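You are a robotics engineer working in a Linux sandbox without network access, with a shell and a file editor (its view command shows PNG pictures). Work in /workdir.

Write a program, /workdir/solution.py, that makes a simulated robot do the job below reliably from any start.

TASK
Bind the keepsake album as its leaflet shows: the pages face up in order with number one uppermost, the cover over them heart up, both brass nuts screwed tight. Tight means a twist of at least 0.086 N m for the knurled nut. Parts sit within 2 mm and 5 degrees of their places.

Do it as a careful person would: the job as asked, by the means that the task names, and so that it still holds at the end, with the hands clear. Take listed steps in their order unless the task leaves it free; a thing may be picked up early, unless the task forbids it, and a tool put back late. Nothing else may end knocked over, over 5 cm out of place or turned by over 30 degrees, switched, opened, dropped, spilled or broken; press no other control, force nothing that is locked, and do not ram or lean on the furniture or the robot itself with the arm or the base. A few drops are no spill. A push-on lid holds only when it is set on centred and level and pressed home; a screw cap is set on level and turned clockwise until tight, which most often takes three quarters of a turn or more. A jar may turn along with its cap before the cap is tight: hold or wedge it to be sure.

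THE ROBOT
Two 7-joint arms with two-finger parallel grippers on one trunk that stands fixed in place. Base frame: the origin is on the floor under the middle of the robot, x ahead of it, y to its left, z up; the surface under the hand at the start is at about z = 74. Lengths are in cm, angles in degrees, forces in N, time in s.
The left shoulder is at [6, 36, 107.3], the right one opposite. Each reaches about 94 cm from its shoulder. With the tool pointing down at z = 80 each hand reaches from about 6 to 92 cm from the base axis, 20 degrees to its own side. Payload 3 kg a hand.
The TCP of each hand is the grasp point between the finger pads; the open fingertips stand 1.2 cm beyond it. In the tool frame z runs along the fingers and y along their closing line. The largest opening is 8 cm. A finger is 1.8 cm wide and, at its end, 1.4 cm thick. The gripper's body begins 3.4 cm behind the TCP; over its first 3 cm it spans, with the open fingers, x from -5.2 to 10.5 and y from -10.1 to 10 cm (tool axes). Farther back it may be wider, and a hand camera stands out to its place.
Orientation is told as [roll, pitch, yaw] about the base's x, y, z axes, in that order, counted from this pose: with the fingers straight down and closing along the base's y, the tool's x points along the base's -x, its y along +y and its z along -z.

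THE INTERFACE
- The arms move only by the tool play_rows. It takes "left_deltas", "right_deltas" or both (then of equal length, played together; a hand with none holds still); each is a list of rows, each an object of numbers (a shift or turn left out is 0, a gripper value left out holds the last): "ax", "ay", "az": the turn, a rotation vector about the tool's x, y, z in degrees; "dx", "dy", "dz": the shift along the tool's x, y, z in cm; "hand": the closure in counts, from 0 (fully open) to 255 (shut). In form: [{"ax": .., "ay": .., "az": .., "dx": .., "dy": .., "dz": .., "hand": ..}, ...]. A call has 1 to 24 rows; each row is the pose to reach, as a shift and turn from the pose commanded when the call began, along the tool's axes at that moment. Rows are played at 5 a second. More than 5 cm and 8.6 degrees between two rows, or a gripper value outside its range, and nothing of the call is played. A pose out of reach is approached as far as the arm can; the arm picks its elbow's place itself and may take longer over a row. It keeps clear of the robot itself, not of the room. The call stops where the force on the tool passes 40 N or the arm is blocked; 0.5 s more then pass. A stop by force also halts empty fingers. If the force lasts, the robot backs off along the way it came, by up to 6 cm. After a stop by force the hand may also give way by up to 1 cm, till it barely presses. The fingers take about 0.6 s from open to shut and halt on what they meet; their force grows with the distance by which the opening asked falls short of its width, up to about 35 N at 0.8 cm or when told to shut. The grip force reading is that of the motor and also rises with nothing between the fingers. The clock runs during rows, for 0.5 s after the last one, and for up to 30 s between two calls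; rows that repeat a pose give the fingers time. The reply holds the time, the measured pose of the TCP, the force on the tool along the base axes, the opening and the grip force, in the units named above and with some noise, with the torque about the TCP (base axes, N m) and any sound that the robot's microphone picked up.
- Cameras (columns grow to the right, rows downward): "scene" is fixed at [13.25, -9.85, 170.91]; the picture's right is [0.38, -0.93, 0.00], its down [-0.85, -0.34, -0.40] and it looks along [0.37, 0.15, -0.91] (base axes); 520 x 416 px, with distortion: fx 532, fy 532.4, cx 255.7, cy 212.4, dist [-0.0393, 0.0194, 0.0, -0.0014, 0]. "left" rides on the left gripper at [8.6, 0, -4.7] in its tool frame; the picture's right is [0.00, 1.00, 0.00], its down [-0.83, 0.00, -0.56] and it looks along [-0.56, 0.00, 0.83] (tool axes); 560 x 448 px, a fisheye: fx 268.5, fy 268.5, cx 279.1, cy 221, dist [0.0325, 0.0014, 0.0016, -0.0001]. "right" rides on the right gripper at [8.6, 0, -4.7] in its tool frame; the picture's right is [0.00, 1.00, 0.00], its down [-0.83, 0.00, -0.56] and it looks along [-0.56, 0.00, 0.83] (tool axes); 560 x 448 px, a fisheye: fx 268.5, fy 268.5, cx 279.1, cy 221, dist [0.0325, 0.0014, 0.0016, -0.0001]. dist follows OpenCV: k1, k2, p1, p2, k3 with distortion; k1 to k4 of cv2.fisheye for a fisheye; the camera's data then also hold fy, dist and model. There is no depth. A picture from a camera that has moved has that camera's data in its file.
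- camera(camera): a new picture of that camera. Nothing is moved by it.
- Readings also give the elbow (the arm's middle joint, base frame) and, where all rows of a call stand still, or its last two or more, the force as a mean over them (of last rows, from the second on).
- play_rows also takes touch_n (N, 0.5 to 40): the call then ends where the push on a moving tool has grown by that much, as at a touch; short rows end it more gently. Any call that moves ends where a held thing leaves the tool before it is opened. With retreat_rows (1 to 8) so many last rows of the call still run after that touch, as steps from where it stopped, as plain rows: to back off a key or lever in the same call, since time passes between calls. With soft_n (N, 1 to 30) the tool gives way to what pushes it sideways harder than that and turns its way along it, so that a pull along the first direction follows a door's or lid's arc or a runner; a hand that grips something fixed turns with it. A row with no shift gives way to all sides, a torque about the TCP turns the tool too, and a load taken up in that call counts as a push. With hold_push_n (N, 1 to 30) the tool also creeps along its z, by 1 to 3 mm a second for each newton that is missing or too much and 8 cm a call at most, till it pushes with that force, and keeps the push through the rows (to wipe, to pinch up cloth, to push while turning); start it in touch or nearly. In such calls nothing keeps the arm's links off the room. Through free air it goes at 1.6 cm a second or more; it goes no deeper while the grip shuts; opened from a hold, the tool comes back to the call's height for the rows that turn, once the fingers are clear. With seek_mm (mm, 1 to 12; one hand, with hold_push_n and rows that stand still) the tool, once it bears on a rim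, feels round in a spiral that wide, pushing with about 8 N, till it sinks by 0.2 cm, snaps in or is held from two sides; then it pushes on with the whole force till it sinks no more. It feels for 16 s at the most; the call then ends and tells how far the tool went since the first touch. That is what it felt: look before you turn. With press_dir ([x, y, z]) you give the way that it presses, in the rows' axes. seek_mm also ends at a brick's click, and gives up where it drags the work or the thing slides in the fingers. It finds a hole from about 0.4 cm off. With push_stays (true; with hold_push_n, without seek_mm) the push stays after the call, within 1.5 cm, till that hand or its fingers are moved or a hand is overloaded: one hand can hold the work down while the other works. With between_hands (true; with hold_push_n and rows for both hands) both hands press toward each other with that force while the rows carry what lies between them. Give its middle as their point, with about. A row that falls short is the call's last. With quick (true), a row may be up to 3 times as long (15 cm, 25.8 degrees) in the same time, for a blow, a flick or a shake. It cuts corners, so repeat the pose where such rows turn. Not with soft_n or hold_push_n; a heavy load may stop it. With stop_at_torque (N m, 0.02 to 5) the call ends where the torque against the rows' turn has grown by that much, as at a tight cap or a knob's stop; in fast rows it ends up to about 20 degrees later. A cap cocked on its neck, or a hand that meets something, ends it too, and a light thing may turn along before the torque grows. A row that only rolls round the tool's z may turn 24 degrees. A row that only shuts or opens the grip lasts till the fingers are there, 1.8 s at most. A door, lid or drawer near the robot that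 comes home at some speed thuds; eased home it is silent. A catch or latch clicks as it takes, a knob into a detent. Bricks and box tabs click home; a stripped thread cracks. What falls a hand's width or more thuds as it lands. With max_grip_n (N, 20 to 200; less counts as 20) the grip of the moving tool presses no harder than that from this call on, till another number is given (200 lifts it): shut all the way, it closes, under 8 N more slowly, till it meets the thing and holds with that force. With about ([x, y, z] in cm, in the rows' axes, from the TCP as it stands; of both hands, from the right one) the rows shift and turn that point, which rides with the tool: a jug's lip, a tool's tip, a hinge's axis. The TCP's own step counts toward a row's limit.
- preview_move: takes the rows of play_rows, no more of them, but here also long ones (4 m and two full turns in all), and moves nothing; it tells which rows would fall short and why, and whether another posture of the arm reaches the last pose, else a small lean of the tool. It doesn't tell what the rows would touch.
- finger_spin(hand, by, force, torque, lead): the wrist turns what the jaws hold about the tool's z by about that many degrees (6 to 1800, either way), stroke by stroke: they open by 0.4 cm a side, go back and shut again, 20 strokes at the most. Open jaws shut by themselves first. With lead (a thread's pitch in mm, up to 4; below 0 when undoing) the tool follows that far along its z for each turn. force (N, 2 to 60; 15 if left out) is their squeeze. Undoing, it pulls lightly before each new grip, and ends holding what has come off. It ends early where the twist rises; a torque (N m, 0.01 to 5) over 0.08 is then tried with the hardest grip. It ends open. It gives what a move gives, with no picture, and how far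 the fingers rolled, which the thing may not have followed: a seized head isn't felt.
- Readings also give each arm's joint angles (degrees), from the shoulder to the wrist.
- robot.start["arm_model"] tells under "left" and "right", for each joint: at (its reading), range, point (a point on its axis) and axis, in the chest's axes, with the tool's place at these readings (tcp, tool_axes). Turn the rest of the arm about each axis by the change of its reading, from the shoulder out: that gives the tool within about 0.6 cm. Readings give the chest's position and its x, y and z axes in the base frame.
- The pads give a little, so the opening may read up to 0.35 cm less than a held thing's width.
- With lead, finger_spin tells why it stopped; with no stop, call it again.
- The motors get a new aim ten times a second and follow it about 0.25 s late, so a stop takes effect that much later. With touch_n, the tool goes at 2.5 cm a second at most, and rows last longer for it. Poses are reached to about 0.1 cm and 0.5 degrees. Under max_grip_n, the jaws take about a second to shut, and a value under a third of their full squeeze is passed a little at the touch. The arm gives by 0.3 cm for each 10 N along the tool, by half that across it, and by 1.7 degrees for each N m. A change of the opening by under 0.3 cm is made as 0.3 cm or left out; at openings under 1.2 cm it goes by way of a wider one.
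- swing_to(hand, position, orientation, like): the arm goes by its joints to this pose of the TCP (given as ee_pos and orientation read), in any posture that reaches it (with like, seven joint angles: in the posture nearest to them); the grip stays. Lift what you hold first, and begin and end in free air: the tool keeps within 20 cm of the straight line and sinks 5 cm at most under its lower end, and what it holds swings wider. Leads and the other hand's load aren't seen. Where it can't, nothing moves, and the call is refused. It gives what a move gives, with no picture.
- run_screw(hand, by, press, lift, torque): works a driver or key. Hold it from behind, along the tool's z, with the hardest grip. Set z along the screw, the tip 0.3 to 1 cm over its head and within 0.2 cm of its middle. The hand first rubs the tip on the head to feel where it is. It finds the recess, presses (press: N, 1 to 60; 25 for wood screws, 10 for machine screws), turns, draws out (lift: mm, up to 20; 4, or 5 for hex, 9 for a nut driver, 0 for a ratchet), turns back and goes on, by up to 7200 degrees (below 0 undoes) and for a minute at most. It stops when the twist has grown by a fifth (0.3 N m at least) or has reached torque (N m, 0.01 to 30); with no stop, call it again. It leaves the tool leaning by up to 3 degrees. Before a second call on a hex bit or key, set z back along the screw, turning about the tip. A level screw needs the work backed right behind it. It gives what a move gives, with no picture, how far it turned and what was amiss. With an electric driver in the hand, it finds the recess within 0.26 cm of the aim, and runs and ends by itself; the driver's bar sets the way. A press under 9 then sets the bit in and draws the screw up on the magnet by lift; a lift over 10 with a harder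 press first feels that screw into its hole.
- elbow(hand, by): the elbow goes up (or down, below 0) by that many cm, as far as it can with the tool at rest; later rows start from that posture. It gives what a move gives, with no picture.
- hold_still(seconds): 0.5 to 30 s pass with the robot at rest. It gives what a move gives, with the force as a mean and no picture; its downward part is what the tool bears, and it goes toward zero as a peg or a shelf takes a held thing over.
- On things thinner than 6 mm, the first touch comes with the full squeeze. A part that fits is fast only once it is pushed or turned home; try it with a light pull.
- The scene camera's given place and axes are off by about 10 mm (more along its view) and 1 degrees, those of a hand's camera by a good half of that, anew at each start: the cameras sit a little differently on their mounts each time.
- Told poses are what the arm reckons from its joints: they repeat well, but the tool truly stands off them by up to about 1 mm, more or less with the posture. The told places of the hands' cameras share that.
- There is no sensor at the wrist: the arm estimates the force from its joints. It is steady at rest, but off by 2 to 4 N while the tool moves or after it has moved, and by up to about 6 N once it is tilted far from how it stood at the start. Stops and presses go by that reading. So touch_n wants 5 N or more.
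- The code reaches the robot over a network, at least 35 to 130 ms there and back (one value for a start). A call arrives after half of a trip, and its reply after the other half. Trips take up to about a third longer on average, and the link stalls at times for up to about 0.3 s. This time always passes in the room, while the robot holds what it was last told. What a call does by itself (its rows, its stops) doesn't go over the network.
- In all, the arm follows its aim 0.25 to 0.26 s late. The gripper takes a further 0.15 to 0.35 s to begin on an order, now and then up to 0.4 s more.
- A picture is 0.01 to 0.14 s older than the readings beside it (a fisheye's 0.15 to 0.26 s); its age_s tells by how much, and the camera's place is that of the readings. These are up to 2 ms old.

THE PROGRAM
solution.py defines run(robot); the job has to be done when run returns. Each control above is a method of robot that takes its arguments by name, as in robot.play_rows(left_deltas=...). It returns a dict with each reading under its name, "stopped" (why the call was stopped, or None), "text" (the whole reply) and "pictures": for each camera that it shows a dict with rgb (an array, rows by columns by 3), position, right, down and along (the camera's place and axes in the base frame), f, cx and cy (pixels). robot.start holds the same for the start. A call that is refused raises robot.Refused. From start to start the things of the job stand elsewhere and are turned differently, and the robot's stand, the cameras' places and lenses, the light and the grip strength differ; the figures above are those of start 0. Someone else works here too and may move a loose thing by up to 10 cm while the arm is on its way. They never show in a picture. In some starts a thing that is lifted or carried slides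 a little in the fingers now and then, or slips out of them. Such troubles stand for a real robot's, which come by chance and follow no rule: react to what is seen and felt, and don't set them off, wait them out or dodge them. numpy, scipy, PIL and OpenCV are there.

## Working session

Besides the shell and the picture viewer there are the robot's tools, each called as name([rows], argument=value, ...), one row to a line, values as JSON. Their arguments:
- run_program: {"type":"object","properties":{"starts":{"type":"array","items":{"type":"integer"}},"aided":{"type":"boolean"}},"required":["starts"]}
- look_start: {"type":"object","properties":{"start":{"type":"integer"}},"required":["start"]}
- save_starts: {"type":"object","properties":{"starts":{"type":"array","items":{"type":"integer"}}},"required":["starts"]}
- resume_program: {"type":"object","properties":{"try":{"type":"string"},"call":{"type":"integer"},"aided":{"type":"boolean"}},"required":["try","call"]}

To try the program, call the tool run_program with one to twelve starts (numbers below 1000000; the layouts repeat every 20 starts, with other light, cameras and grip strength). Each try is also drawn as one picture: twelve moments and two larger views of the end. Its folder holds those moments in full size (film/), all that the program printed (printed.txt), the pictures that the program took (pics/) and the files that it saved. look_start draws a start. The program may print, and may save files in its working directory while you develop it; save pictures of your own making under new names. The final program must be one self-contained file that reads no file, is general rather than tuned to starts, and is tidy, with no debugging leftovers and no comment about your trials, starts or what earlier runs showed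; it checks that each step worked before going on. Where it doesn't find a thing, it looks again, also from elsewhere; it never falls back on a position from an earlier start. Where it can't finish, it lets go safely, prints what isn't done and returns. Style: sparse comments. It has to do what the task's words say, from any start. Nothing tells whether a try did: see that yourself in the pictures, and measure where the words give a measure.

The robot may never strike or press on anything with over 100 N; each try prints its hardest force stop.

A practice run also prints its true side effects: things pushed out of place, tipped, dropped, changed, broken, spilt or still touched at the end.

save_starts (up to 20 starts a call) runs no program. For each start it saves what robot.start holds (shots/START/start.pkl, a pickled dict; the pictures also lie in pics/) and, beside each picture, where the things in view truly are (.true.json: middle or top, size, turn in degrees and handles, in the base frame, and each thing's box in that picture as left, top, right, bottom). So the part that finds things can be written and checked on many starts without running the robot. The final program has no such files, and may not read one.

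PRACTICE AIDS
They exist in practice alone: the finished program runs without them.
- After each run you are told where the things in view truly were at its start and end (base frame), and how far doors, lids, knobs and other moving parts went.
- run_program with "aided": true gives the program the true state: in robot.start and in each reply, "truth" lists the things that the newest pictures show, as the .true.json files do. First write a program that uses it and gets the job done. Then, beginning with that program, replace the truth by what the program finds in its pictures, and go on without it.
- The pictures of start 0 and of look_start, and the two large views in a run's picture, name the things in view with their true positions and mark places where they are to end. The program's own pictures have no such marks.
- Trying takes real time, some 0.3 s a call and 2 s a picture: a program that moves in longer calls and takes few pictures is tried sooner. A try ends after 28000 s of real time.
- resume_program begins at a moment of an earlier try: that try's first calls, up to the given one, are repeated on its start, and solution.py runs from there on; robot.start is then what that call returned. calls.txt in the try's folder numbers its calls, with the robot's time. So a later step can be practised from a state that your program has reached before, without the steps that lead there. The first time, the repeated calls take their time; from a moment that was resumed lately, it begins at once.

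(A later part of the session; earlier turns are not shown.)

```bash
cd /workdir && cat src/b_vision.py
```

```text
# ---------------------------------------------------------------- pictures

def told_pose(picture):
    axes = np.array([picture[k] for k in ("right", "down", "along")], float).T
    return Pose(Rotation.from_matrix(axes).as_matrix(), np.array(picture["position"], float))


class Mount:
    """A hand camera's told seat on the tool, and what is learned: its true offset and its colour cast."""

    def __init__(self, seat):
        self.seat = seat
        self.offset = np.zeros(6)
        self.cast = np.zeros(2, np.float32)


class View:
    def __init__(self, picture, mount, opening):
        self.mount, self.opening = mount, opening
        self.rgb = np.asarray(picture["rgb"], np.float32)
        self.told = told_pose(picture)
        self.tool = self.told @ mount.seat.inverse()
        self.focal = np.array([picture["f"], picture.get("fy", picture["f"])])
        self.centre = np.array([picture["cx"], picture["cy"]])
        self.dist = picture["dist"]
        logs = np.log(cv2.GaussianBlur(self.rgb, (0, 0), 0.7) + 8)
        self.tint = logs[..., [0, 2]] - logs[..., [1]]
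        self.light = logs.mean(-1)

    @property
    def camera(self):
        return self.told.nudged(self.mount.offset)

    @property
    def colour(self):
        return self.tint - self.mount.cast

    @cached_property
    def brass(self):
        """Brass by its colour, with the glints on it."""
        bright = self.rgb[..., :2] > np.maximum(0.8 * self.rgb[..., :2].max((0, 1)), 170)
        around = cv2.resize(cv2.medianBlur(np.uint8(self.light[::4, ::4] * 40), 31), self.light.shape[::-1]) / 40
        brass = is_brass(self.colour)
        count, parts = cv2.connectedComponents(np.uint8(bright.all(-1) & (self.light > around + 0.25)))
        beside = cv2.dilate(brass, np.ones((5, 5))) > 0.5
        glint = np.bincount(parts[beside], minlength=count) > 0.08 * np.bincount(parts.ravel())
        glint[0] = False
        return np.maximum(brass, glint[parts])

    def project(self, points):
        c = self.camera.inverse()(points)
        r = np.hypot(c[..., 0], c[..., 1]) + 1e-9
        t = np.arctan2(r, c[..., 2])
        t = t * np.polyval([*self.dist[3::-1], 1], t * t)
        return self.centre + self.focal * c[..., :2] * (t / r)[..., None]

    def ray(self, uv):
        flat = (uv - self.centre) / self.focal
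        r = t = np.linalg.norm(flat)
        for _ in range(5):
            t = r / np.polyval([*self.dist[3::-1], 1], t * t)
        return self.camera.R @ np.append(unit(flat) * np.sin(t), np.cos(t))

    def sees(self, points):
        """Which points lie in the picture and not behind the gripper."""
        uv = self.project(points)
        size = np.array(self.rgb.shape[1::-1])
        inside = ((uv > 3) & (uv < size - 4)).all(-1) & (np.linalg.norm(uv - size / 2, axis=-1) < 0.505 * size[0])
        back = self.tool.inverse()
        eye, q = back(self.camera.p), back(points)
        along = eye[0] / np.maximum(eye[0] - q[..., 0], 1e-3)
        y, z = np.moveaxis(eye[1:] + (q[..., 1:] - eye[1:]) * along[..., None], -1, 0)
        side = np.abs(y) - self.opening / 2
        finger = (z < 2.1) & (side > -0.15) & (side < 2.2 + np.clip(1.2 - z, 0, 2)) & (along < 1.15)
        return inside & ~finger & (z > -2.2)

    def sample(self, image, uv):
        uv = uv.astype(np.float32)
        return cv2.remap(image, uv[..., 0], uv[..., 1], cv2.INTER_LINEAR, borderMode=cv2.BORDER_REPLICATE)


def likeness(colour, wanted, spread=(0.16, 0.16)):
    return np.exp(-0.5 * (((colour - np.float32(wanted)) / np.float32(spread)) ** 2).sum(-1))


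def ramp(value, zero, one):
    return np.clip((value - zero) / (one - zero), 0, 1)


def is_brass(c):
    return ramp(c[..., 1], -0.55, -0.9) * ramp(c[..., 0], -0.05, 0.1) * ramp(c[..., 0], 0.95, 0.75)


def is_mat(c):
    return likeness(c, (0, 0), (0.09, 0.11))


def is_green(c):
    return ramp(c[..., 0], -0.15, -0.35) * ramp(c[..., 1], -0.15, -0.4)


def is_pink(c):
    return ramp(c[..., 0], 0.12, 0.3) * ramp(c[..., 1], -0.15, 0.0) * ramp(c[..., 0], 0.95, 0.75)


def is_yellow(c):
    return ramp(c[..., 0] * 0.8 + c[..., 1], -0.25, -0.45) * ramp(c[..., 0], -0.2, -0.05) * ramp(c[..., 0], 0.5, 0.35)


def is_blue(c):
    return ramp(c[..., 1], 0.15, 0.33) * ramp(c[..., 0], 0.0, -0.12)


def is_teal(c):
    return ramp(c[..., 0], -0.1, -0.25) * ramp(np.abs(c[..., 1] - 0.03), 0.27, 0.14)


class Chart:
    """A level grid over the table, onto which pictures are laid."""

    def __init__(self, centre, half, z, scale):
        self.scale = scale
        self.corner = np.array(centre[:2], float) - half
        nx, ny = (np.broadcast_to(half, 2) * 2 * scale).astype(int)
        x, y = np.meshgrid(np.arange(nx) / scale, np.arange(ny) / scale)
        self.points = np.stack([x + self.corner[0], y + self.corner[1], np.full(x.shape, z)], -1)

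    def lay(self, view):
        """The view's colours on the grid, and where they count."""
        steep = unit(view.camera.p - self.points)[..., 2] > 0.45
        return view.sample(view.colour, view.project(self.points)), view.sees(self.points) & steep

    def cells(self, points):
        return (np.asarray(points)[..., :2] - self.corner) * self.scale

    def read(self, image, points):
        x, y = np.moveaxis(np.round(self.cells(points)).astype(int), -1, 0)
        return image[np.clip(y, 0, image.shape[0] - 1), np.clip(x, 0, image.shape[1] - 1)]


def learn_cast(view, chart):
    """The mat is the commonest smooth, bright, bluish-grey colour on the table."""
    uv = view.project(chart.points)
    tint, light = view.sample(view.tint, uv), view.sample(view.light, uv)
    good = chart.lay(view)[1] & (light > 4.2) & (light < 5.45)
    tint = tint[good]
    warmth = tint[:, 0] - tint[:, 1]
    tint = tint[warmth < np.percentile(warmth, 90) - 0.35] if np.ptp(np.percentile(warmth, [30, 90])) > 0.4 else tint
    cast = np.median(tint, 0)
    for _ in range(4):
        cast = np.median(tint[np.linalg.norm(tint - cast, axis=1) < 0.1], 0)
    view.mount.cast = cast.astype(np.float32)


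# ---------------------------------------------------------------- shapes

def ring(radius, z, count=48):
    a = np.linspace(0, 2 * np.pi, count, endpoint=False)
    return np.stack([radius * np.cos(a), radius * np.sin(a), np.full(count, z)], -1)


def rectangle(x0, x1, half, corner):
    """Points on a rectangle's sides, short of the corners, and their outward directions."""
    long, short = np.arange(x0 + corner, x1 - corner, 0.3), np.linspace(corner - half, half - corner, 22)
    points, out = [], []
    for s, end in ((1, x1), (-1, x0)):
        points += [[x, s * half, 0] for x in long] + [[end, y, 0] for y in short]
        out += [[0, s, 0]] * len(long) + [[s, 0, 0]] * len(short)
    return np.array(points, float), np.array(out, float)


def silhouette(cloud, eye, count):
    """Evenly spaced points on the outline of a convex cloud, and their outward directions."""
    along = unit(cloud.mean(0) - eye)
    a = unit(np.cross(along, [0.6, 0.8, 0.01]))
    plane = np.array([a, np.cross(along, a)])
    flat = (cloud - eye) @ plane.T / ((cloud - eye) @ along)[:, None]
    order = cv2.convexHull(np.float32(flat * 100), returnPoints=False).ravel()
    order = np.append(order, order[0])
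    run = np.append(0, np.cumsum(np.linalg.norm(np.diff(flat[order], axis=0), axis=1)))
    at = np.linspace(0, run[-1], count, endpoint=False)
    points = np.stack([np.interp(at, run, cloud[order, k]) for k in range(3)], -1)
    tangent = np.roll(points, -1, 0) - np.roll(points, 1, 0)
    out = unit(np.cross(tangent, points - eye))
    return points, out * np.sign((out * (points - cloud.mean(0))).sum(-1))[:, None], unit(tangent)


class Sheet:
    """A page or cover. Origin in the middle of its face, x toward the holes."""
    trust = 0.0

    def __init__(self, name, matches, thick, kind="page"):
        self.name, self.matches, self.thick, self.kind = name, matches, thick, kind

    def shows(self, view):
        return self.matches(view.colour)

    def outline(self, eye):
        points, out = rectangle(-HALF_LENGTH, HALF_LENGTH, HALF_WIDTH, 0.55)
        if self.kind == "back":
            return points, out, np.cross(out, UP)
        # Where the side shows, its lower edge is the outline; a sliver of side blurs the edge.
        sight = eye - points
        side = (sight * out).sum(-1) * self.thick / (sight ** 2).sum(-1)
        points[side > 0, 2] = -self.thick
        if self.kind == "page":
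            clear = (side < 0.001) | (side > 0.013)
            frame, away = rectangle(-4.8, 3.8, 2.4, 0.3)
            points, out = np.vstack([points[clear], frame + 0.02 * UP]), np.vstack([out[clear], -away])
        for s in (1, -1):
            inward = -ring(1, 0, 24)
            rim = [HOLE_X, s * HOLE_Y, 0] - HOLE_R * inward
            near = (unit((eye - rim) * [1, 1, 0]) * inward).sum(-1) < -0.3
            points, out = np.vstack([points, rim[near]]), np.vstack([out, inward[near]])
        return points, out, np.cross(out, UP)

    def pattern(self, x, y):
        """Masks over the face: its own colour, other colours, and the heart's place."""
        def box(x0, x1, half):
            return (x > x0) & (x < x1) & (np.abs(y) < half)
        face, round_it = box(-6.8, 6.8, 2.65), box(-8.2, 8.2, 4.0) & ~box(-7.2, 7.2, 3.0)
        heart = np.hypot(x - 1.7, y) < 1.0
        if self.kind == "page":
            frame, disc = box(-5.0, 3.8, 2.4), np.hypot(x + 5.95, y) < 0.8
            return face & ~frame & ~disc, [round_it, disc | (frame & ~box(-4.7, 3.5, 2.1))], heart
        return face & (np.hypot(x - 1.7, y) > 1.8), [round_it], heart


class Brass:
    def shows(self, view):
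        return view.brass


class Posts(Brass):
    """The upper ends of the posts on the given sides, in the frame of the back cover."""
    trust = 0.25

    def __init__(self, sides):
        self.tips = np.array([[HOLE_X, s * HOLE_Y, POST_HEIGHT] for s in sides])

    def outline(self, eye):
        end = np.vstack([ring(POST_R, -0.6), ring(POST_R, -0.16), ring(0.18, 0)])
        points, out, tangent = (np.vstack(p) for p in zip(*[silhouette(end + tip, eye, 48) for tip in self.tips]))
        keep = points[:, 2] > POST_HEIGHT - 0.58
        return points[keep], out[keep], tangent[keep]


class Nut(Brass):
    """Origin in the middle, z along the thread. The side mirrors what it stands on, so its foot can be left out."""
    trust = 0.05
    cloud = np.vstack([ring(NUT_R - inset, s * (NUT_HEIGHT / 2 - drop))
                       for s in (1, -1) for inset, drop in ((0.02, 0.1), (0.1, 0))])

    def __init__(self, lowest):
        self.lowest = lowest

    def outline(self, eye):
        points, out, tangent = silhouette(self.cloud, eye, 64)
        keep = points[:, 2] > self.lowest
        return points[keep], out[keep], tangent[keep]


SHEETS = [Sheet("page four", is_green, PAGE_THICK), Sheet("page three", is_pink, PAGE_THICK),
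          Sheet("page two", is_yellow, PAGE_THICK), Sheet("page one", is_blue, PAGE_THICK),
          Sheet("the cover", is_teal, COVER_THICK, "cover")]
BACK = Sheet("the back cover", is_teal, BACK_THICK, "back")
POSTS, NUT, NUT_TOP = Posts((1, -1)), Nut(-NUT_HEIGHT), Nut(-0.3)


def search_sheet(sheet, view, chart, yaws):
    """The best level pose of a sheet on the chart, and its score (1 is a full match)."""
    colour, seen = chart.lay(view)
    own = np.float32((sheet.matches(colour) - 0.5) * seen)
    red = np.float32(ramp(colour[..., 0], 0.6, 0.9) * ramp(colour[..., 1], -0.4, -0.2) * seen)
    reach = int(9.2 * chart.scale)
    gx, gy = np.meshgrid(*[np.arange(-reach, reach + 1) / chart.scale] * 2)

    def mean(image, weights):
        return cv2.filter2D(image, -1, np.float32(weights), borderType=cv2.BORDER_CONSTANT)

    best = (-9, None)
    for yaw in yaws:
        c, s = np.cos(np.radians(yaw)), np.sin(np.radians(yaw))
        face, others, heart = sheet.pattern(c * gx + s * gy, c * gy - s * gx)
        score = mean(own, face / face.sum() - sum(m / m.sum() for m in others) / len(others))
        if sheet.kind == "cover":
            score += 0.5 * (mean(red, heart / heart.sum()) - 1)
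        elif sheet.kind == "back":
            score -= 3 * mean(red, (face | heart) / heart.sum())
        at = np.unravel_index(score.argmax(), score.shape)
        if score[at] > best[0]:
            best = (score[at], level_pose(*chart.points[at], yaw))
    return best


# ---------------------------------------------------------------- fitting outlines

Fit = namedtuple("Fit", "pose share")


def edge_profiles(shape, pose, view, reach):
    """How much of an edge there is along each outline point's normal, in half pixels."""
    points, out, tangent = shape.outline(pose.inverse()(view.camera.p))
    keep = view.sees(pose(points))
    if keep.sum() < 8:
        return None
    points, out, tangent = points[keep], out[keep], tangent[keep]
    uv = view.project(pose(points))
    along = unit(view.project(pose(points + 0.01 * tangent)) - uv)
    normal = along[:, ::-1] * [1, -1]
    normal *= np.sign((normal * (view.project(pose(points + 0.01 * out)) - uv)).sum(-1))[:, None]
    steps = np.arange(-2 * reach - 6, 2 * reach + 7) / 2
    line = uv[:, None] + steps[None, :, None] * normal[:, None]
    rgb, own = (np.mean([view.sample(image, line + k * along[:, None]) for k in (-1, 0, 1)], 0)
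                for image in (view.rgb, shape.shows(view)))
    slope = np.linalg.norm(gaussian_filter1d(rgb, 1.4, axis=1, order=1), axis=-1)
    n = len(steps)
    step = sum(own[:, 6 - k:n - 6 - k] - own[:, 6 + k:n - 6 + k] for k in range(3, 7)) / 4
    contrast = slope[:, 6:-6] / (rgb[:, 6:-6].mean(-1) + 25)
    return points, uv, normal, slope, contrast * (np.clip(step, 0, 1) + shape.trust)


def find_edges(shape, pose, view, reach):
    found = edge_profiles(shape, pose, view, reach)
    if found is None:
        return None
    points, uv, normal, slope, score = found
    rows = np.arange(len(points))
    k = score.argmax(1)
    weight = ramp(score[rows, k], 0.003, 0.02)
    k = k + 6
    k = k - 2 + np.stack([slope[rows, k + d] for d in range(-2, 3)], -1).argmax(1)
    a, b, c = (slope[rows, k + d] for d in (-1, 0, 1))
    part = np.clip(0.5 * (c - a) / np.maximum(2 * b - a - c, 1e-6), -1, 1)
    return points, uv + normal * ((k + part - 6) / 2 - reach)[:, None], normal, weight


def fit(shape, start, views, spread, reaches=(8, 5, 3, 2), mount=None):
    """Moves the shape (and the camera's seat, if given) till its outline lies on the views' edges.

    spread is the doubt about start, along and about the shape's own axes.
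    """
    doubt = np.array([*spread, *([1.0] * 3 + [1.5] * 3 if mount else [])], float)
    x = np.append(np.zeros(6), mount.offset if mount else [])
    share = 0.0

    def misses(x, edges):
        if mount:
            mount.offset = x[6:]
        pose = start.nudged(x[:6])
        return np.concatenate([((v.project(pose(p)) - uv) * n).sum(-1) for v, (p, uv, n, _) in edges])

    for reach in reaches:
        edges = [(v, find_edges(shape, start.nudged(x[:6]), v, reach)) for v in views]
        edges = [e for e in edges if e[1] is not None]
        if not edges:
            return Fit(start, 0.0)
        weight = np.concatenate([e[3] for _, e in edges])
        for scale in (max(reach / 2, 0.8), max(reach / 4, 0.5), max(reach / 6, 0.5)):
            miss = misses(x, edges)
            slopes = np.stack([(misses(x + 1e-4 * d, edges) - miss) / 1e-4 for d in np.eye(len(x))], -1)
            w = weight / (1 + (miss / scale) ** 2)
            x = x - np.linalg.solve(slopes.T @ (slopes * w[:, None]) + np.diag(doubt ** -2), slopes.T @ (w * miss) + x / doubt ** 2)
        share = float(np.mean((weight > 0.3) & (np.abs(misses(x, edges)) < 1.0)))
    return Fit(start.nudged(x[:6]), share)


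def find_sheet(sheet, view, near, reach, yaws):
    """Searches one view around a pose, then fits the outline."""
    score, pose = search_sheet(sheet, view, Chart(near.p, reach + 7, near.p[2], 4), heading(near.R[:, 0]) + yaws)
    return fit(sheet, pose, [view], (1, 1, 1, 3, 3, 5), (10, 8, 5, 3, 2)) if score > 0.3 else Fit(pose, 0.0)


def calibrate(sheet, near, views):
    """Learns the camera's seat from views of one sheet at rest. Gives the sheet's fit."""
    mount = views[0].mount
    mount.offset = np.zeros(6)
    found = [(v, find_sheet(sheet, v, near, 4, np.arange(-9, 10, 3))) for v in views]
    found = [(v, v.told.inverse() @ f.pose) for v, f in found if f.share > 0.5]
    if len(found) < len(views) - 1:
        return Fit(near, 0.0)
    corners = [[x, y, 0] for x in (-6, 6) for y in (-2, 2)]

    def misses(x):
        return np.ravel([(v.told.nudged(x[6:]) @ seen)(corners) - near.nudged(x[:6])(corners) for v, seen in found])

    x = least_squares(misses, np.zeros(12), loss="soft_l1", f_scale=0.1).x
    mount.offset = x[6:]
    pose = fit(sheet, near.nudged(x[:6]), views, (1, 1, 1, 3, 3, 5), (5, 3, 2, 2), mount).pose
    return Fit(pose, sorted(fit(sheet, pose, [v], [1e-3] * 6, (2,)).share for v in views)[0])


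# ---------------------------------------------------------------- nuts in pictures

def brass_blobs(view, z):
    """The convex outlines of brass patches of about a nut's size, and their places at height z."""
    mask = cv2.morphologyEx(np.uint8(view.brass > 0.4), cv2.MORPH_CLOSE, np.ones((3, 3)))
    blobs = []
    for contour in cv2.findContours(mask, cv2.RETR_EXTERNAL, cv2.CHAIN_APPROX_NONE)[0]:
        hull = cv2.convexHull(contour)
        m = cv2.moments(hull)
        if m["m00"] < 12:
            continue
        ray = view.ray(np.array([m["m10"], m["m01"]]) / m["m00"])
        if ray[2] > -0.4:
            continue
        distance = (z - view.camera.p[2]) / ray[2]
        scale = distance / view.focal[0]
        sides = (np.array(cv2.minAreaRect(hull)[1]) + 1) * scale
        place = view.camera.p + distance * ray
        if sides.min() > 0.6 and 1.2 < sides.max() < 3.3 and view.sees(place):
            blobs.append((place, hull))
    return blobs


def overlap(pose, view, hull):
    outline = cv2.convexHull(np.float32(view.project(pose(Nut.cloud))))
    hull = np.float32(hull)
    common = cv2.intersectConvexConvex(outline, hull)[0]
    return common / (cv2.contourArea(outline) + cv2.contourArea(hull) - common)


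def knurling(lying, view):
    """How plainly grooves run along the upper side of a nut that is taken to lie."""
    x, z = np.meshgrid(np.radians(np.arange(-35, 36, 2.0)), np.arange(-0.45, 0.46, 0.03))
    x = x + np.arctan2(*lying.inverse()(view.camera.p)[1::-1])
    light = view.sample(view.light, view.project(lying(np.stack([NUT_R * np.cos(x), NUT_R * np.sin(x), z], -1))))
    along, across = np.gradient(light - cv2.GaussianBlur(light, (0, 0), 3))
    return np.median(np.abs(across)) - np.median(np.abs(along))


def measure_nut(views, near):
    """Fits a standing or a lying nut to views from several places. Its z points up or to either end."""
    hulls, across, places = [], [], []
    for view in views:
        blobs = [b for b in brass_blobs(view, near[2]) if np.linalg.norm(b[0] - near) < 2.2]
        if not blobs:
            return None
        place, hull = min(blobs, key=lambda b: np.linalg.norm(b[0] - near))
        ray = unit(place - view.camera.p)
        hulls.append(hull)
        across.append(np.eye(3) - np.outer(ray, ray))
        places.append(across[-1] @ place)
    middle = np.linalg.solve(sum(across) + 0.01 * np.eye(3), sum(places) + 0.01 * near)

    def match(pose):
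        return np.mean([overlap(pose, view, hull) for view, hull in zip(views, hulls)])

    lying = max((Pose(turn(UP * a) @ turn([0, 90, 0]), middle) for a in range(0, 180, 10)), key=match)
    lying = fit(NUT, lying, views, (0.3, 0.3, 0.3, 8, 3, 0.01), (7, 4, 3, 2))
    standing = fit(NUT_TOP, Pose(np.eye(3), middle), views, (0.3, 0.3, 0.3, 0.3, 0.3, 0.01), (7, 4, 3, 2))
    grooves = np.median([knurling(lying.pose, view) for view in views])
    evidence = match(lying.pose) - match(standing.pose) + 0.3 * (lying.share - standing.share) + 20 * (grooves - 0.007)
    best = lying if evidence > 0 else standing
    return best.pose if match(best.pose) > 0.55 and best.share > 0.4 else None


def hole_contrast(pose, view):
    """How much darker than its rim the middle of the end that faces the camera is."""
    end = np.sign(pose.inverse()(view.camera.p)[2]) * NUT_HEIGHT / 2
    rings = pose(np.array([ring(r, end, 24) for r in (0.05, 0.13, 0.21, 0.44, 0.52, 0.6)]))
    light = view.sample(view.light, view.project(rings))
    inside, outside = light[:3].mean(0), light[3:].mean(0)
    expected = outside.mean() + (outside - np.roll(outside, 12)) / 8
    return np.sort(expected - inside)[-10:].mean()


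def closed_end(pose, views):
    """The direction of the nut's closed end, from the views that face one of its ends best."""
    axis = pose.R[:, 2]
    facing = np.array([axis @ unit(view.camera.p - pose.p) for view in views])
    useful = np.flatnonzero(np.abs(facing) > 0.6 * np.abs(facing).max())
    votes = [facing[k] * np.clip(0.22 - hole_contrast(pose, views[k]), -0.3, 0.3) for k in useful]
    return axis if sum(votes) > 0 else -axis
```

```bash
cd /workdir && cat src/c_arm.py
```

```text
# ---------------------------------------------------------------- arms

class Arm:
    def __init__(self, robot, side, readings):
        self.robot, self.side, self.readings = robot, side, readings
        self.sign = 1 if side == "left" else -1
        self.model = {k: np.array(v, float) for k, v in robot.start["arm_model"][side].items()}
        self.chest = Pose(np.array(readings["chest axes"]).T, np.array(readings["chest position"]))
        self.shoulder = self.chest(self.model["point"][0])
        self.mount = Mount(self.tool.inverse() @ told_pose(robot.start["pictures"][side]))
        self.mat = TABLE_GUESS + MAT_THICK
        self.aim = self.tool
        self.calibrated = self.parked = False

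    def read(self, name):
        return np.array(self.readings[f"{self.side}_{name}"], float)

    @property
    def tool(self):
        roll, pitch, yaw = self.read("orientation")
        return Pose(tool_axes(yaw, pitch, roll), self.read("ee_pos"))

    @property
    def opening(self):
        return float(self.read("width"))

    def call(self, control, **arguments):
        reply = getattr(self.robot, control)(**arguments)
        self.readings.update(reply)
        return reply

    def look(self):
        self.call("hold_still", seconds=0.5)
        return View(self.robot.camera(camera=self.side)["pictures"][self.side], self.mount, self.opening)

    def forward(self, joints):
        m, pose = self.model, self.chest
        for R, point in zip(turn(m["axis"] * (joints - m["at"])[:, None]), m["point"]):
            pose = pose @ Pose(R, point - R @ point)
        return pose @ Pose(m["tool_axes"].T, m["tcp"])

    def posture(self, pose):
        """Joint angles for a pose with the elbow as upright as may be, or None."""
        low, high = self.model["range"].T + np.array([[4], [-4]])
        bearing = -self.sign * heading(pose.p - self.shoulder)
        wrist = wrap(bearing + self.sign * yaw_of(pose) + 45) - 45
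        rest = np.array([bearing, 25, 0, 125, 0, 35, wrist])

        def miss(joints):
            off = pose.inverse() @ self.forward(joints)
            return np.concatenate([off.p * 3, rotvec(off.R), (joints - rest) * [0.02, 0, 0.03, 0, 0.02, 0, 0]])

        for swivel in (0, 25, -25):
            start = np.clip(rest + swivel * np.array([1, 0, -1, 0, 1, 0, 0]), low + 1, high - 1)
            found = least_squares(miss, start, bounds=(low, high), xtol=1e-4, ftol=1e-4, max_nfev=40)
            if np.abs(found.fun[:6]).max() < 0.3:
                return found.x
        return None

    def reaches(self, *poses):
        return all(self.posture(pose) is not None for pose in poses)

    def play(self, poses, **options):
        """Plays the poses and rests at the last. True unless something stopped the arm."""
        poses = [*poses, poses[-1]]
        self.parked = False
        for k in range(0, len(poses), 24):
            part = poses[k:k + 24]
            steps = [self.aim.inverse() @ pose for pose in part]
            rows = [dict(zip(("dx", "dy", "dz", "ax", "ay", "az"), map(float, [*s.p, *rotvec(s.R)]))) for s in steps]
            reply = self.call("play_rows", **{f"{self.side}_deltas": rows}, **options)
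            if reply["stopped"] or "out of reach" in reply["text"]:
                self.aim = self.tool
                return False
            self.aim = part[-1]
        return True

    def glide(self, *poses, step=3.5, **options):
        """Straight lines through the poses."""
        path = [self.aim]
        for end in poses:
            start = path[-1]
            shift, spin = end.p - start.p, rotvec(start.R.T @ end.R)
            count = int(max(1, np.ceil(np.linalg.norm(shift) / step), np.ceil(np.linalg.norm(spin) / 7.5)))
            path += [Pose(start.R @ turn(spin * f), start.p + shift * f) for f in np.arange(1, count + 1) / count]
        return self.play(path[1:], **options)

    def lower(self, pose, step=0.15):
        """Feels its way down to a pose and gives how far short of it a firm touch came."""
        for _ in range(4):
            before = self.tool.p[2]
            if self.glide(pose, step=step, touch_n=7):
                return 0.0
            if before - self.tool.p[2] < 0.12:
                break
        return float(self.tool.p[2] - pose.p[2])

    def rise(self, height):
        """Straight up, till the TCP is at least that far over the mat."""
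        if self.aim.p[2] < self.mat + height:
            self.glide(self.aim.at_height(self.mat + height), step=1.5)

    def swing(self, pose):
        joints = self.posture(pose)
        if joints is None:
            return False
        angles = Rotation.from_matrix(pose.R @ tool_axes(0)).as_euler("xyz", degrees=True)
        try:
            reply = self.call("swing_to", hand=self.side, position=pose.p.tolist(),
                              orientation=angles.tolist(), like=joints.tolist())
        except self.robot.Refused:
            return False
        self.parked = False
        self.aim = self.tool if reply["stopped"] else pose
        return not reply["stopped"]

    def move(self, pose):
        """Near poses in a line, far ones by the joints, well over the table."""
        if np.linalg.norm(pose.p - self.aim.p) < 14 and np.linalg.norm(rotvec(self.aim.R.T @ pose.R)) < 32:
            return self.glide(pose)
        self.rise(SWING_HEIGHT)
        over = pose.at_height(max(pose.p[2], self.mat + SWING_HEIGHT))
        return self.swing(over) and (over.p[2] == pose.p[2] or self.glide(pose))

    def carry(self, pose, height):
        """Takes a held thing low over the table to above a pose."""
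        over = pose.at_height(max(pose.p[2], self.mat + height))
        joints = self.posture(over)
        if joints is None:
            return False
        self.rise(height)
        if abs(joints[6] - self.read("joint angles")[6]) > 150:
            return self.move(over)
        return self.glide(over, step=2.5)

    def park(self):
        if not self.parked:
            self.rise(SWING_HEIGHT)
            self.parked = self.swing(tool_pose(self.shoulder + [34, 0, 20], 0))

    def grip(self, opening, force=20):
        row = {"hand": float(np.clip(255 * (1 - opening / 8), 0, 255))}
        self.call("play_rows", **{f"{self.side}_deltas": [row] * 2}, max_grip_n=force)
        return self.opening

    def holds(self, width):
        return abs(self.opening - width + 0.08) < 0.3
```

```bash
cd /workdir && cat src/d_job.py
```

```text
# ---------------------------------------------------------------- the job

def over(sheet_pose, x, height):
    """The tool over a sheet, closing across it, with the camera toward the holes."""
    return sheet_pose @ Pose(FLIP, np.array([x, 0.0, height]))


def levelled(pose):
    return level_pose(*pose.p, heading(pose.R[:, 0]))


def crowding(chart, blocked, tool, inner, opening):
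    """How much of the ground that the fingers sweep in closing is taken."""
    x, y = np.meshgrid(np.linspace(-1.1, 1.1, 12), np.linspace(inner, opening / 2 + 1.6, 14))
    return sum(chart.read(blocked, tool(np.stack([x, s * y, np.full(x.shape, TIP)], -1))).mean() for s in (1, -1))


def off_mat(colour):
    return likeness(colour, (0, 0), (0.18, 0.2)) < 0.4


class Job:
    def __init__(self, robot):
        readings = dict(robot.start)
        self.left, self.right = self.arms = [Arm(robot, side, readings) for side in HANDS]
        self.places = {}
        self.album = None
        self.stack = []
        self.spots, self.rejected = [], []
        self.tight = []

    @property
    def stack_height(self):
        return sum(sheet.thick for sheet in self.stack)

    @property
    def yaw(self):
        """The tool's yaw that has the camera toward the robot, square to the album."""
        return wrap(heading(self.album.R[:, 0]) % 180 - 90)

    def depth(self, point):
        """How far a point lies behind the album's middle, where the leaflet stands."""
        return (point - self.album.p) @ turn(UP * self.yaw)[:, 0]

    def use(self, arm):
        for other in self.arms:
            if other is not arm:
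                other.park()
        if not arm.calibrated:
            self.calibrate(arm)
        return arm

    # ------------------------------------------------------------ looking round

    def overview(self, arm, x, y, height, yaw):
        arm.move(tool_pose([x, y, arm.mat + height], yaw))
        return arm.look()

    def note_sheets(self, view, sheets):
        chart = Chart((50, 0), np.array([27, 52]), TABLE_GUESS + 2, 3)
        for sheet in sheets:
            score, pose = search_sheet(sheet, view, chart, range(0, 360, 10))
            score -= 0.005 * np.linalg.norm((pose.p - view.camera.p)[:2])
            if score > max(0.25, self.scores.get(sheet, 0)):
                self.scores[sheet], self.places[sheet] = score, pose

    def survey(self):
        self.scores = {}
        for arm in self.arms:
            arm.grip(8)
            view = self.overview(arm, 46, 28 * arm.sign, 25, -90 * arm.sign)
            learn_cast(view, Chart((50, 0), np.array([25, 50]), arm.mat, 3))
            self.note_sheets(view, [*SHEETS, BACK])

    def look_for(self, sheet):
        """Looks over the whole table again, from other places, till the sheet shows plainly."""
        self.scores.pop(sheet, None)
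        self.places.pop(sheet, None)
        for arm, y, yaw in ((self.left, 0, 0), (self.left, 24, 0), (self.right, -26, 0), (self.left, 4, -90)):
            next(a for a in self.arms if a is not arm).park()
            self.note_sheets(self.overview(arm, 50 + 3 * np.random.randn(), y, 24, yaw), [sheet])
            if self.scores.get(sheet, 0) > 0.6:
                break
        if sheet not in self.places:
            raise Trouble(f"{sheet.name} is nowhere to be seen")

    def calibrate(self, arm):
        """Finds the true seat of the arm's camera from a loose page seen from all round."""
        for attempt in range(4):
            pages = [s for s in SHEETS[:4] if s in self.places and s not in self.stack]
            pages.sort(key=lambda s: np.linalg.norm(self.places[s].p[:2] - [48, 25 * arm.sign]))
            if not pages:
                self.look_for(SHEETS[3 - attempt])
                continue
            page = pages[attempt // 2 % len(pages)]
            near = self.places[page]
            half_turn = -180 if arm is self.left else 90
            views = []
            for yaw, pitch, x, y, height in ((half_turn, 0, 3, 0, 10), (0, 0, 5, 6, 11), (0, 0, 5, -6, 11),
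                                             (0, 30, 0, 0, 10), (0, -12, 3, 0, 11), (-90, 0, 5, 0, 11), (-90, 0, 0, 0, 4)):
                pose = tool_pose(near.p, yaw, pitch)
                if arm.move(pose.shifted(-pose.R @ [x, y, height])):
                    views.append(arm.look())
            if len(views) >= 5:
                found = find_sheet(page, views[-2], near, 10, np.arange(0, 360, 10))
                found = calibrate(page, found.pose, views)
                if found.share > 0.45:
                    self.places[page] = found.pose
                    drop = PAGE_THICK + RISER * (found.pose.p[2] > arm.mat + PAGE_THICK + RISER / 2)
                    arm.mat, arm.calibrated = found.pose.p[2] - drop, True
                    return
            self.look_for(page)
        raise Trouble(f"the {arm.side} camera could not be calibrated")

    def find_album(self, arm):
        top = self.stack[-1] if self.stack else BACK
        for _ in range(3):
            if top not in self.places:
                self.look_for(top)
            near = self.places[top]
            arm.move(tool_pose(near.p + [5, 0, 10], 0))
            views = [arm.look()]
            found = find_sheet(top, views[0], near, 11, np.arange(0, 360 if self.stack else 180, 6))
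            if found.share > 0.4:
                arm.move(tool_pose(found.pose.p + [1, 3, 6], 0))
                views.append(arm.look())
                pose = fit(top, levelled(found.pose), views, (0.5, 0.5, 0.5, 0.3, 0.3, 2)).pose
                pose = levelled(pose).shifted(-UP * self.stack_height)
                ways = [fit(POSTS, pose.nudged([0, 0, 0, 0, 0, a]), views, (0.2, 0.2, 0.2, 0.01, 0.01, 1), (6, 4, 3, 2))
                        for a in ((0,) if self.stack else (0, 180))]
                best = max(ways, key=lambda f: f.share)
                if best.share > 0.4 or self.tight:
                    self.album = best.pose if best.share > 0.4 else pose
                    self.places[top] = self.album.shifted(UP * self.stack_height)
                    return
            del self.places[top]
        raise Trouble("the posts could not be found")

    def measure_posts(self, posts, views):
        spread = (0.3, 0.3, 0.15, 0.01, 0.01, 2 if len(posts.tips) == 2 else 0.01)
        for x, y in ((0, 0), (0.4, 0), (-0.4, 0), (0, 0.4), (0, -0.4)):
            found = fit(posts, self.album.nudged([x, y, 0, 0, 0, 0]), views, spread, (10, 6, 4, 2))
            if found.share > 0.55:
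                self.album = found.pose
                return True
        return False

    # ------------------------------------------------------------ pages and cover

    def arm_for(self, point):
        return self.right if self.album.p[1] - point[1] > 12 else self.left

    def locate_sheet(self, arm, sheet):
        """The sheet's pose from two near views, and the first of them."""
        near = self.places[sheet]
        for _ in range(3):
            arm.grip(7.4)
            if not arm.move(over(levelled(near), -4, 9)):
                return None
            high = arm.look()
            found = fit(sheet, near, [high], (1, 1, 1, 3, 3, 5), (10, 8, 5, 3, 2))
            if found.share < 0.7:
                found = max(found, find_sheet(sheet, high, near, 12, np.arange(0, 360, 6)), key=lambda f: f.share)
            if found.share < 0.4:
                return None
            near = self.places[sheet] = found.pose
            if np.linalg.norm(high.tool.p - over(near, -4, 9).p) > 5 or not arm.move(over(levelled(near), 0, 3.4)):
                continue
            low = arm.look()
            found = fit(sheet, near, [high, low], (0.5, 0.5, 0.5, 4, 4, 2))
            if fit(sheet, found.pose, [low], [1e-3] * 6, (2,)).share > 0.4:
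                self.places[sheet] = found.pose
                return found.pose, high
        return None

    def pick_sheet(self, arm, sheet):
        """Takes the sheet by its long edges. Gives its pose in the tool's frame, or None."""
        located = self.locate_sheet(arm, sheet)
        if located is None:
            self.look_for(sheet)
            return None
        pose, view = located
        pose = levelled(pose) if pose.tilt < 2 else pose
        chart = Chart(pose.p, 10, pose.p[2], 8)
        colour, seen = chart.lay(view)
        blocked = off_mat(colour) & seen
        x = min((0, 1, 2, 3), key=lambda x: crowding(chart, blocked, over(pose, x, 0), 3.3, 7.4) + 0.04 * x)
        on_album = np.linalg.norm((pose.p - self.album.p)[:2]) < 3
        reach = sheet.thick - 0.06 if on_album else sheet.thick + 0.25
        arm.glide(over(pose, x, TIP + 0.6), step=1.5)
        short = arm.lower(over(pose, x, TIP - reach))
        if short < reach - 0.12:
            if short:
                arm.glide(arm.aim.shifted(UP * 0.03))
            arm.grip(0)
            if arm.holds(2 * HALF_WIDTH):
                return Pose(FLIP, (arm.tool.inverse() @ pose).p * [1, 0, 1])
            arm.grip(7.4)
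        arm.rise(SWING_HEIGHT)
        return None

    def held_sheet(self, sheet, held, view):
        """The sheet's pose in the fingers now; it may have slid or tipped since it was last seen."""
        spread = (0.5, 0.2, 0.2, 1.5, 5, 2)
        best = fit(sheet, view.tool @ held, [view], spread, (10, 8, 5, 3, 2))
        if best.share < 0.75:
            starts = [view.tool @ held.nudged([x, 0, 0, 0, tip, 0]) for x in (0, -0.7, 0.7) for tip in (0, -7, 7)]
            best = max([best, *(fit(sheet, s, [view], spread, (12, 8, 5, 3, 2)) for s in starts)], key=lambda f: f.share)
        return view.tool.inverse() @ best.pose if best.share > 0.5 else None

    def thread_sheet(self, arm, sheet, held):
        """Lowers the held sheet over both posts and lets it go on the stack."""
        def tool_at(underside, back=0.0):
            return self.album.nudged([-back, 0, underside + sheet.thick, 0, 0, 0]) @ held.inverse()

        holes = [[HOLE_X, HOLE_Y, 0], [HOLE_X, -HOLE_Y, 0]]
        if not arm.carry(tool_at(POST_HEIGHT + 1.0, 2.6), CARRY_HEIGHT):
            return False
        for _ in range(5):
            if not arm.glide(tool_at(POST_HEIGHT + 0.8, 2.6), step=1.5) or not arm.holds(2 * HALF_WIDTH):
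                return False
            view = arm.look()
            held = self.held_sheet(sheet, held, view)
            if held is None or angle_between(held.R[:, 2], -UP) > 12:
                return False
            if not self.measure_posts(POSTS, [view]):
                self.places.pop(self.stack[-1] if self.stack else BACK, None)
                self.album_lost = True
                return False
            fingers = max(TIP - held.p[2] - sheet.thick, 0)
            last = self.stack_height + fingers + 0.06
            arm.glide(tool_at(POST_HEIGHT + 0.8), tool_at(POST_HEIGHT + 0.25), step=1.0)
            short = arm.lower(tool_at(max(POST_HEIGHT - 0.55, last)))
            if not arm.holds(2 * HALF_WIDTH):
                return False
            view = arm.look()
            now = self.held_sheet(sheet, held, view)
            if now is not None:
                here = (self.album.inverse() @ view.tool @ now)(holes)
                held = now
                if short < 0.25 and here[:, 2].max() < POST_HEIGHT + sheet.thick - 0.25 and np.abs(here - holes)[:, :2].max() < 0.2:
                    if last < POST_HEIGHT - 0.55:
                        arm.lower(arm.aim.shifted(UP * (last - POST_HEIGHT + 0.55)), 0.25)
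                    arm.grip(6.8)
                    return True
            arm.rise(CARRY_HEIGHT)
        return False

    def seated(self, arm, sheet):
        place = self.album.shifted(UP * (self.stack_height + sheet.thick))
        self.places[sheet] = place
        arm.glide(arm.aim.shifted(UP * 3), over(place, -2, 6), step=1.5)
        found = fit(sheet, place, [arm.look()], (0.3, 0.3, 0.3, 3, 3, 3))
        off = place.inverse() @ found.pose
        return found.share > 0.5 and np.abs(off([HOLE_X, 0, 0]) - [HOLE_X, 0, 0]).max() < 0.25 and off.tilt < 2.5 and abs(heading(off.R[:, 0])) < 3

    def put_down(self, arm, where):
        """Sets a thing that is still held back where it was taken."""
        if arm.opening > 0.8:
            if arm.carry(where, CARRY_HEIGHT):
                arm.glide(where.shifted(UP * 1.2), step=1.5)
                arm.lower(where)
        arm.grip(min(arm.opening + 1.6, 8))

    def bind(self, sheet):
        for _ in range(6):
            if sheet not in self.places:
                self.look_for(sheet)
            arm = self.use(self.arm_for(self.places[sheet].p))
            if self.album_lost:
                self.find_album(arm)
                self.album_lost = False
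            held = self.pick_sheet(arm, sheet)
            if held is None:
                continue
            taken = arm.aim
            if self.thread_sheet(arm, sheet, held):
                if self.seated(arm, sheet):
                    self.stack.append(sheet)
                    return
            elif arm.holds(2 * HALF_WIDTH):
                self.put_down(arm, taken)
            else:
                arm.grip(7.4)
                self.look_for(sheet)
        raise Trouble(f"{sheet.name} would not go onto the posts")

    # ------------------------------------------------------------ nuts

    def note_nuts(self, arm, view):
        posts = self.album(POSTS.tips) + UP * 0.1
        for place, _ in brass_blobs(view, arm.mat + 0.7):
            ray = unit(place - view.camera.p)
            on_post = np.linalg.norm(np.cross(posts - view.camera.p, ray), axis=1).min() < 1.1
            known = any(np.linalg.norm(place - spot) < 1.6 for spot in self.spots + self.rejected)
            if not on_post and not known and -30 < self.depth(place) < 16 and abs(place[1] - self.album.p[1]) < 46:
                self.spots.append(place)

    def next_spot(self):
        """Where a loose nut seems to be. Brass on the album itself may be its lettering, so that comes last."""
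        def on_album(spot):
            return (np.abs(self.album.inverse()(spot)[:2]) < [HALF_LENGTH + 1, HALF_WIDTH + 1]).all()

        for round_ in range(2):
            for arm, x, y in ((self.left, -4, -2), (self.right, -1, -26), (self.left, -2, 22)):
                if any(not on_album(spot) for spot in self.spots):
                    break
                self.use(arm).grip(8)
                x, y = self.album.p[:2] + [x - 7 * round_, y + 4 * round_]
                self.note_nuts(arm, self.overview(arm, x, y, 21 - 4 * round_, self.yaw))
            if self.spots:
                self.spots.sort(key=on_album)
                return self.spots.pop(0)
        self.rejected.clear()
        return None

    def nut_view(self, arm, spot, yaw, x, y, height):
        pose = tool_pose(spot, yaw)
        pose = pose.shifted(-pose.R @ [x, y, height])
        excess = self.depth(pose.p) - max(self.depth(spot), 11)
        if excess > 0:
            pose = pose.shifted(-excess * turn(UP * self.yaw)[:, 0])
        pose = pose.at_height(max(pose.p[2], arm.mat + CARRY_HEIGHT))
        return arm.look() if arm.reaches(pose) and arm.move(pose) else None

    def support(self, arm, nut):
        """The height of what the nut rests on."""
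        z = nut.p[2] - (NUT_R if 45 < nut.tilt < 135 else NUT_HEIGHT / 2)
        known = min((arm.mat, arm.mat - MAT_THICK, self.album.p[2] + self.stack_height), key=lambda k: abs(k - z))
        return known if abs(known - z) < 0.35 else z

    def plan_grasp(self, arm, nut, view):
        """The freest grasp with the nut's axis square to the closing line, as the tool's pose and an opening."""
        ground, lying = self.support(arm, nut), 45 < nut.tilt < 135
        middle = np.array([*nut.p[:2], ground + (NUT_R if lying else NUT_HEIGHT / 2)])
        chart = Chart(middle, 5, max(ground, arm.mat) + 0.2, 12)
        colour, seen = chart.lay(view)
        blocked = off_mat(colour) if ground == arm.mat else ~off_mat(colour) if ground < arm.mat else is_brass(colour) > 0.5
        hidden = np.linalg.norm(np.cross(chart.points - view.camera.p, unit(middle - view.camera.p)), axis=-1) < 1.2
        blocked &= seen & ~hidden
        if lying:
            closed = heading(nut.R[:, 2]) + 180
            yaws = [(closed, 0.0), (closed + 180, 1.5)]
        else:
            yaws = [(self.yaw - arm.sign * a, abs(a) / 400) for a in range(-45, 135, 15)]
        options = []
        for yaw, cost in yaws:
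            a = np.radians(yaw - self.yaw)
            extent = max(2.3 * abs(np.cos(a)) + 10 * abs(np.sin(a)), -10.5 * np.cos(a))
            cost += max(self.depth(middle) + extent - 16.5, 0)
            for pitch in (-20, 0) if nut.tilt > 135 else (0,):
                for x in (0, 0.25, -0.25, 0.5, -0.5):
                    for opening in (3.2, 2.5):
                        tool = tool_pose(middle, yaw, pitch)
                        along = (ground + 0.22 + finger_drop(pitch) - middle[2]) / np.cos(np.radians(pitch))
                        tool = tool.shifted(-tool.R @ [x, 0, along])
                        crowd = crowding(chart, blocked, tool, NUT_R, opening)
                        options.append((cost + 6 * crowd + abs(x) + pitch / 40 + (3.2 - opening) / 7, tool, opening))
        options.sort(key=lambda option: option[0])
        feasible = (o[1:] for o in options[:60] if arm.reaches(o[1], o[1].at_height(arm.mat + CARRY_HEIGHT)))
        return next(feasible, None)

    def pick_nut(self, arm, spot):
        """Takes the nut at a spot. Gives its pose in the tool's frame, z toward the closed end, or None."""
        arm.grip(3.2)
        views = [self.nut_view(arm, spot, self.yaw, *place) for place in ((7.5, 0, 7), (1, 4 * arm.sign, 4.5))]
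        views = [view for view in views if view]
        nut = measure_nut(views, spot) if views else None
        if nut is None:
            self.rejected.append(spot)
            return None
        for _ in range(2):
            nut = with_axis(nut, closed_end(nut, views))
            plan = self.plan_grasp(arm, nut, views[0])
            if plan is None:
                return None
            tool, opening = plan
            if not arm.move(tool.at_height(max(tool.p[2] + 2.8, arm.mat + CARRY_HEIGHT - 0.5))):
                return None
            views.append(arm.look())
            again = measure_nut(views, nut.p)
            if again is None or np.linalg.norm(again.p - nut.p) > 0.6:
                return None
            again = with_axis(again, closed_end(again, views))
            nut, same = again, angle_between(again.R[:, 2], nut.R[:, 2]) < 30
            if same:
                break
        plan = self.plan_grasp(arm, nut, views[0])
        if plan is None or angle_between(plan[0].R[:, 1], tool.R[:, 1]) > 20:
            plan = tool, opening
        tool, opening = plan
        ground = self.support(arm, nut)
        nut = nut.at_height(ground + (NUT_R if 45 < nut.tilt < 135 else NUT_HEIGHT / 2))
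        arm.grip(opening)
        arm.glide(tool.at_height(arm.aim.p[2]), tool.shifted(UP * 1.8), step=1.5)
        if arm.lower(tool, 0.25) < 0.3:
            arm.grip(0)
            if arm.holds(2 * NUT_R):
                held = arm.tool.inverse() @ nut
                return with_axis(Pose(held.R, held.p * [1, 0, 1]), held.R[:, 2] * [1, 0, 1])
            arm.grip(opening)
        arm.rise(CARRY_HEIGHT)
        self.spots.insert(0, nut.p)
        return None

    def stage_nut(self, arm, held):
        """Sets the held nut on the free mat before the album, tipped toward standing if it doesn't yet."""
        upright = angle_between(held.R[:, 2], -UP) < 30
        pitch = 0 if upright else 55
        places = [self.album.p + turn(UP * self.yaw) @ [-x, y, 0] for y in (0, -6, 6, -12, 11) for x in (13.5, 11.5)]
        places = [p for p in places if all(np.linalg.norm((p - s)[:2]) > 6.5 for s in self.spots)]
        yaws = (0, -45 * arm.sign) if upright else (-90 * arm.sign, 90 * arm.sign)
        tools = (tool_pose(p, self.yaw + yaw, pitch) for p in places for yaw in yaws)
        for tool in tools:
            lowest = min((tool @ held)(Nut.cloud)[:, 2].min() - tool.p[2], -finger_drop(pitch))
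            tool = tool.at_height(arm.mat - lowest + 0.06)
            if arm.reaches(tool, tool.at_height(arm.mat + SWING_HEIGHT)):
                break
        else:
            raise Trouble("there is no room to set a nut down")
        if arm.carry(tool, CARRY_HEIGHT) and arm.holds(2 * NUT_R):
            arm.glide(tool.shifted(UP * 0.9), step=1.5)
            arm.lower(tool)
            self.spots.insert(0, (tool @ held).p)
            arm.grip(3.4)
        elif arm.holds(2 * NUT_R):
            self.put_down(arm, self.taken)
        arm.rise(SWING_HEIGHT)

    def start_nut(self, arm, held, side):
        """Sets the held nut onto a post. False leaves it in the fingers, if it is still there."""
        post = Posts([side])

        def beyond(x, height):
            return tool_pose(self.album(post.tips[0]) + turn(UP * self.yaw) @ [x, 0, height], self.yaw)

        if not arm.carry(beyond(6.5, 3.2), CARRY_HEIGHT) or not arm.holds(2 * NUT_R):
            return False
        views = [arm.look()]
        arm.glide(beyond(2.8, 2.3), step=1.5)
        views.append(arm.look())
        if not self.measure_posts(post, views):
            self.album_lost = True
            return False
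        seen = fit(NUT, views[1].tool @ held, views[1:], (0.1, 0.1, 0.05, 2, 2, 0.01), (8, 5, 3, 2))
        now = views[1].tool.inverse() @ seen.pose
        if not arm.holds(2 * NUT_R) or seen.share < 0.4 or np.linalg.norm(now.p - held.p) > 0.15 or np.hypot(*now.p[:2]) > 0.2:
            return False
        mouth = now.p + UP * NUT_HEIGHT / 2

        def mouth_at(height):
            tool = beyond(0, height)
            return tool.shifted(-tool.R @ mouth)

        arm.glide(mouth_at(0.7), mouth_at(0.25), step=1.0)
        arm.lower(mouth_at(-0.35), 0.1)
        return arm.holds(2 * NUT_R)

    def nut_gap(self, arm, side):
        """How far the nut on a post stands over the cover, or None if there is none on it."""
        foot = self.album([HOLE_X, side * HOLE_Y, self.stack_height])
        arm.glide(arm.aim.shifted(UP * 2), step=1.5)
        views = [self.nut_view(arm, foot, self.yaw, *place) for place in ((6, 0, 5), (0, 0, 4))]
        views = [view for view in views if view]
        fits = [fit(NUT_TOP, Pose(np.eye(3), foot + UP * (NUT_HEIGHT / 2 + gap)), views, (0.2, 0.2, 0.3, 2, 2, 0.01))
                for gap in (0, 0.4)]
        best = max(fits, key=lambda f: f.share)
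        off = best.pose.p - foot
        return off[2] - NUT_HEIGHT / 2 if best.share > 0.45 and np.hypot(*off[:2]) < 0.35 else None

    def screw(self, arm, side):
        """Turns the nut down till the twist rises, and sees that it is then on the cover."""
        for _ in range(4):
            reply = arm.call("finger_spin", hand=arm.side, by=1080, lead=10 * PITCH, torque=0.12, force=15)
            arm.aim = arm.tool
            if reply["stopped"]:
                break
        return self.nut_gap(arm, side)

    def fasten(self, side):
        for attempt in range(10):
            if self.album_lost:
                self.find_album(self.use(self.left))
                self.album_lost = False
            spot = self.next_spot()
            if spot is None:
                continue
            far = np.linalg.norm((spot - self.left.shoulder)[:2])
            near = np.linalg.norm((spot - self.right.shoulder)[:2])
            arm = self.use(self.right if far > 72 and near > 34 or far > 79 else self.left)
            held = self.pick_nut(arm, spot)
            if held is None:
                continue
            self.taken = arm.aim
            ready = arm is self.left and angle_between(held.R[:, 2], -UP) < 5 and abs(held.p[0]) < 0.15
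            if ready and self.start_nut(arm, held, side):
                gap = self.screw(arm, side)
                if gap is not None and gap < 0.2:
                    self.tight.append(side)
                    return
            elif arm.holds(2 * NUT_R):
                self.stage_nut(arm, held)
        raise Trouble("a nut could not be screwed on")

    def do(self):
        self.survey()
        self.album_lost = False
        self.find_album(self.use(self.right))
        for sheet in SHEETS:
            self.bind(sheet)
        for side in sorted((1, -1), key=lambda s: self.depth(self.album([0, s, 0]))):
            self.fasten(side)


def finger_drop(pitch):
    return TIP * np.cos(np.radians(pitch)) + 0.9 * abs(np.sin(np.radians(pitch)))


def with_axis(pose, z):
    z = unit(z)
    x = unit(np.cross([0, 1, 0] if abs(z[1]) < 0.7 else [1, 0, 0], z))
    return Pose(np.stack([x, np.cross(z, x), z], -1), pose.p)


def run(robot):
    job = Job(robot)
    try:
        job.do()
    except Trouble as trouble:
        print("Not done:", trouble)
    for arm in job.arms:
        arm.park()
```

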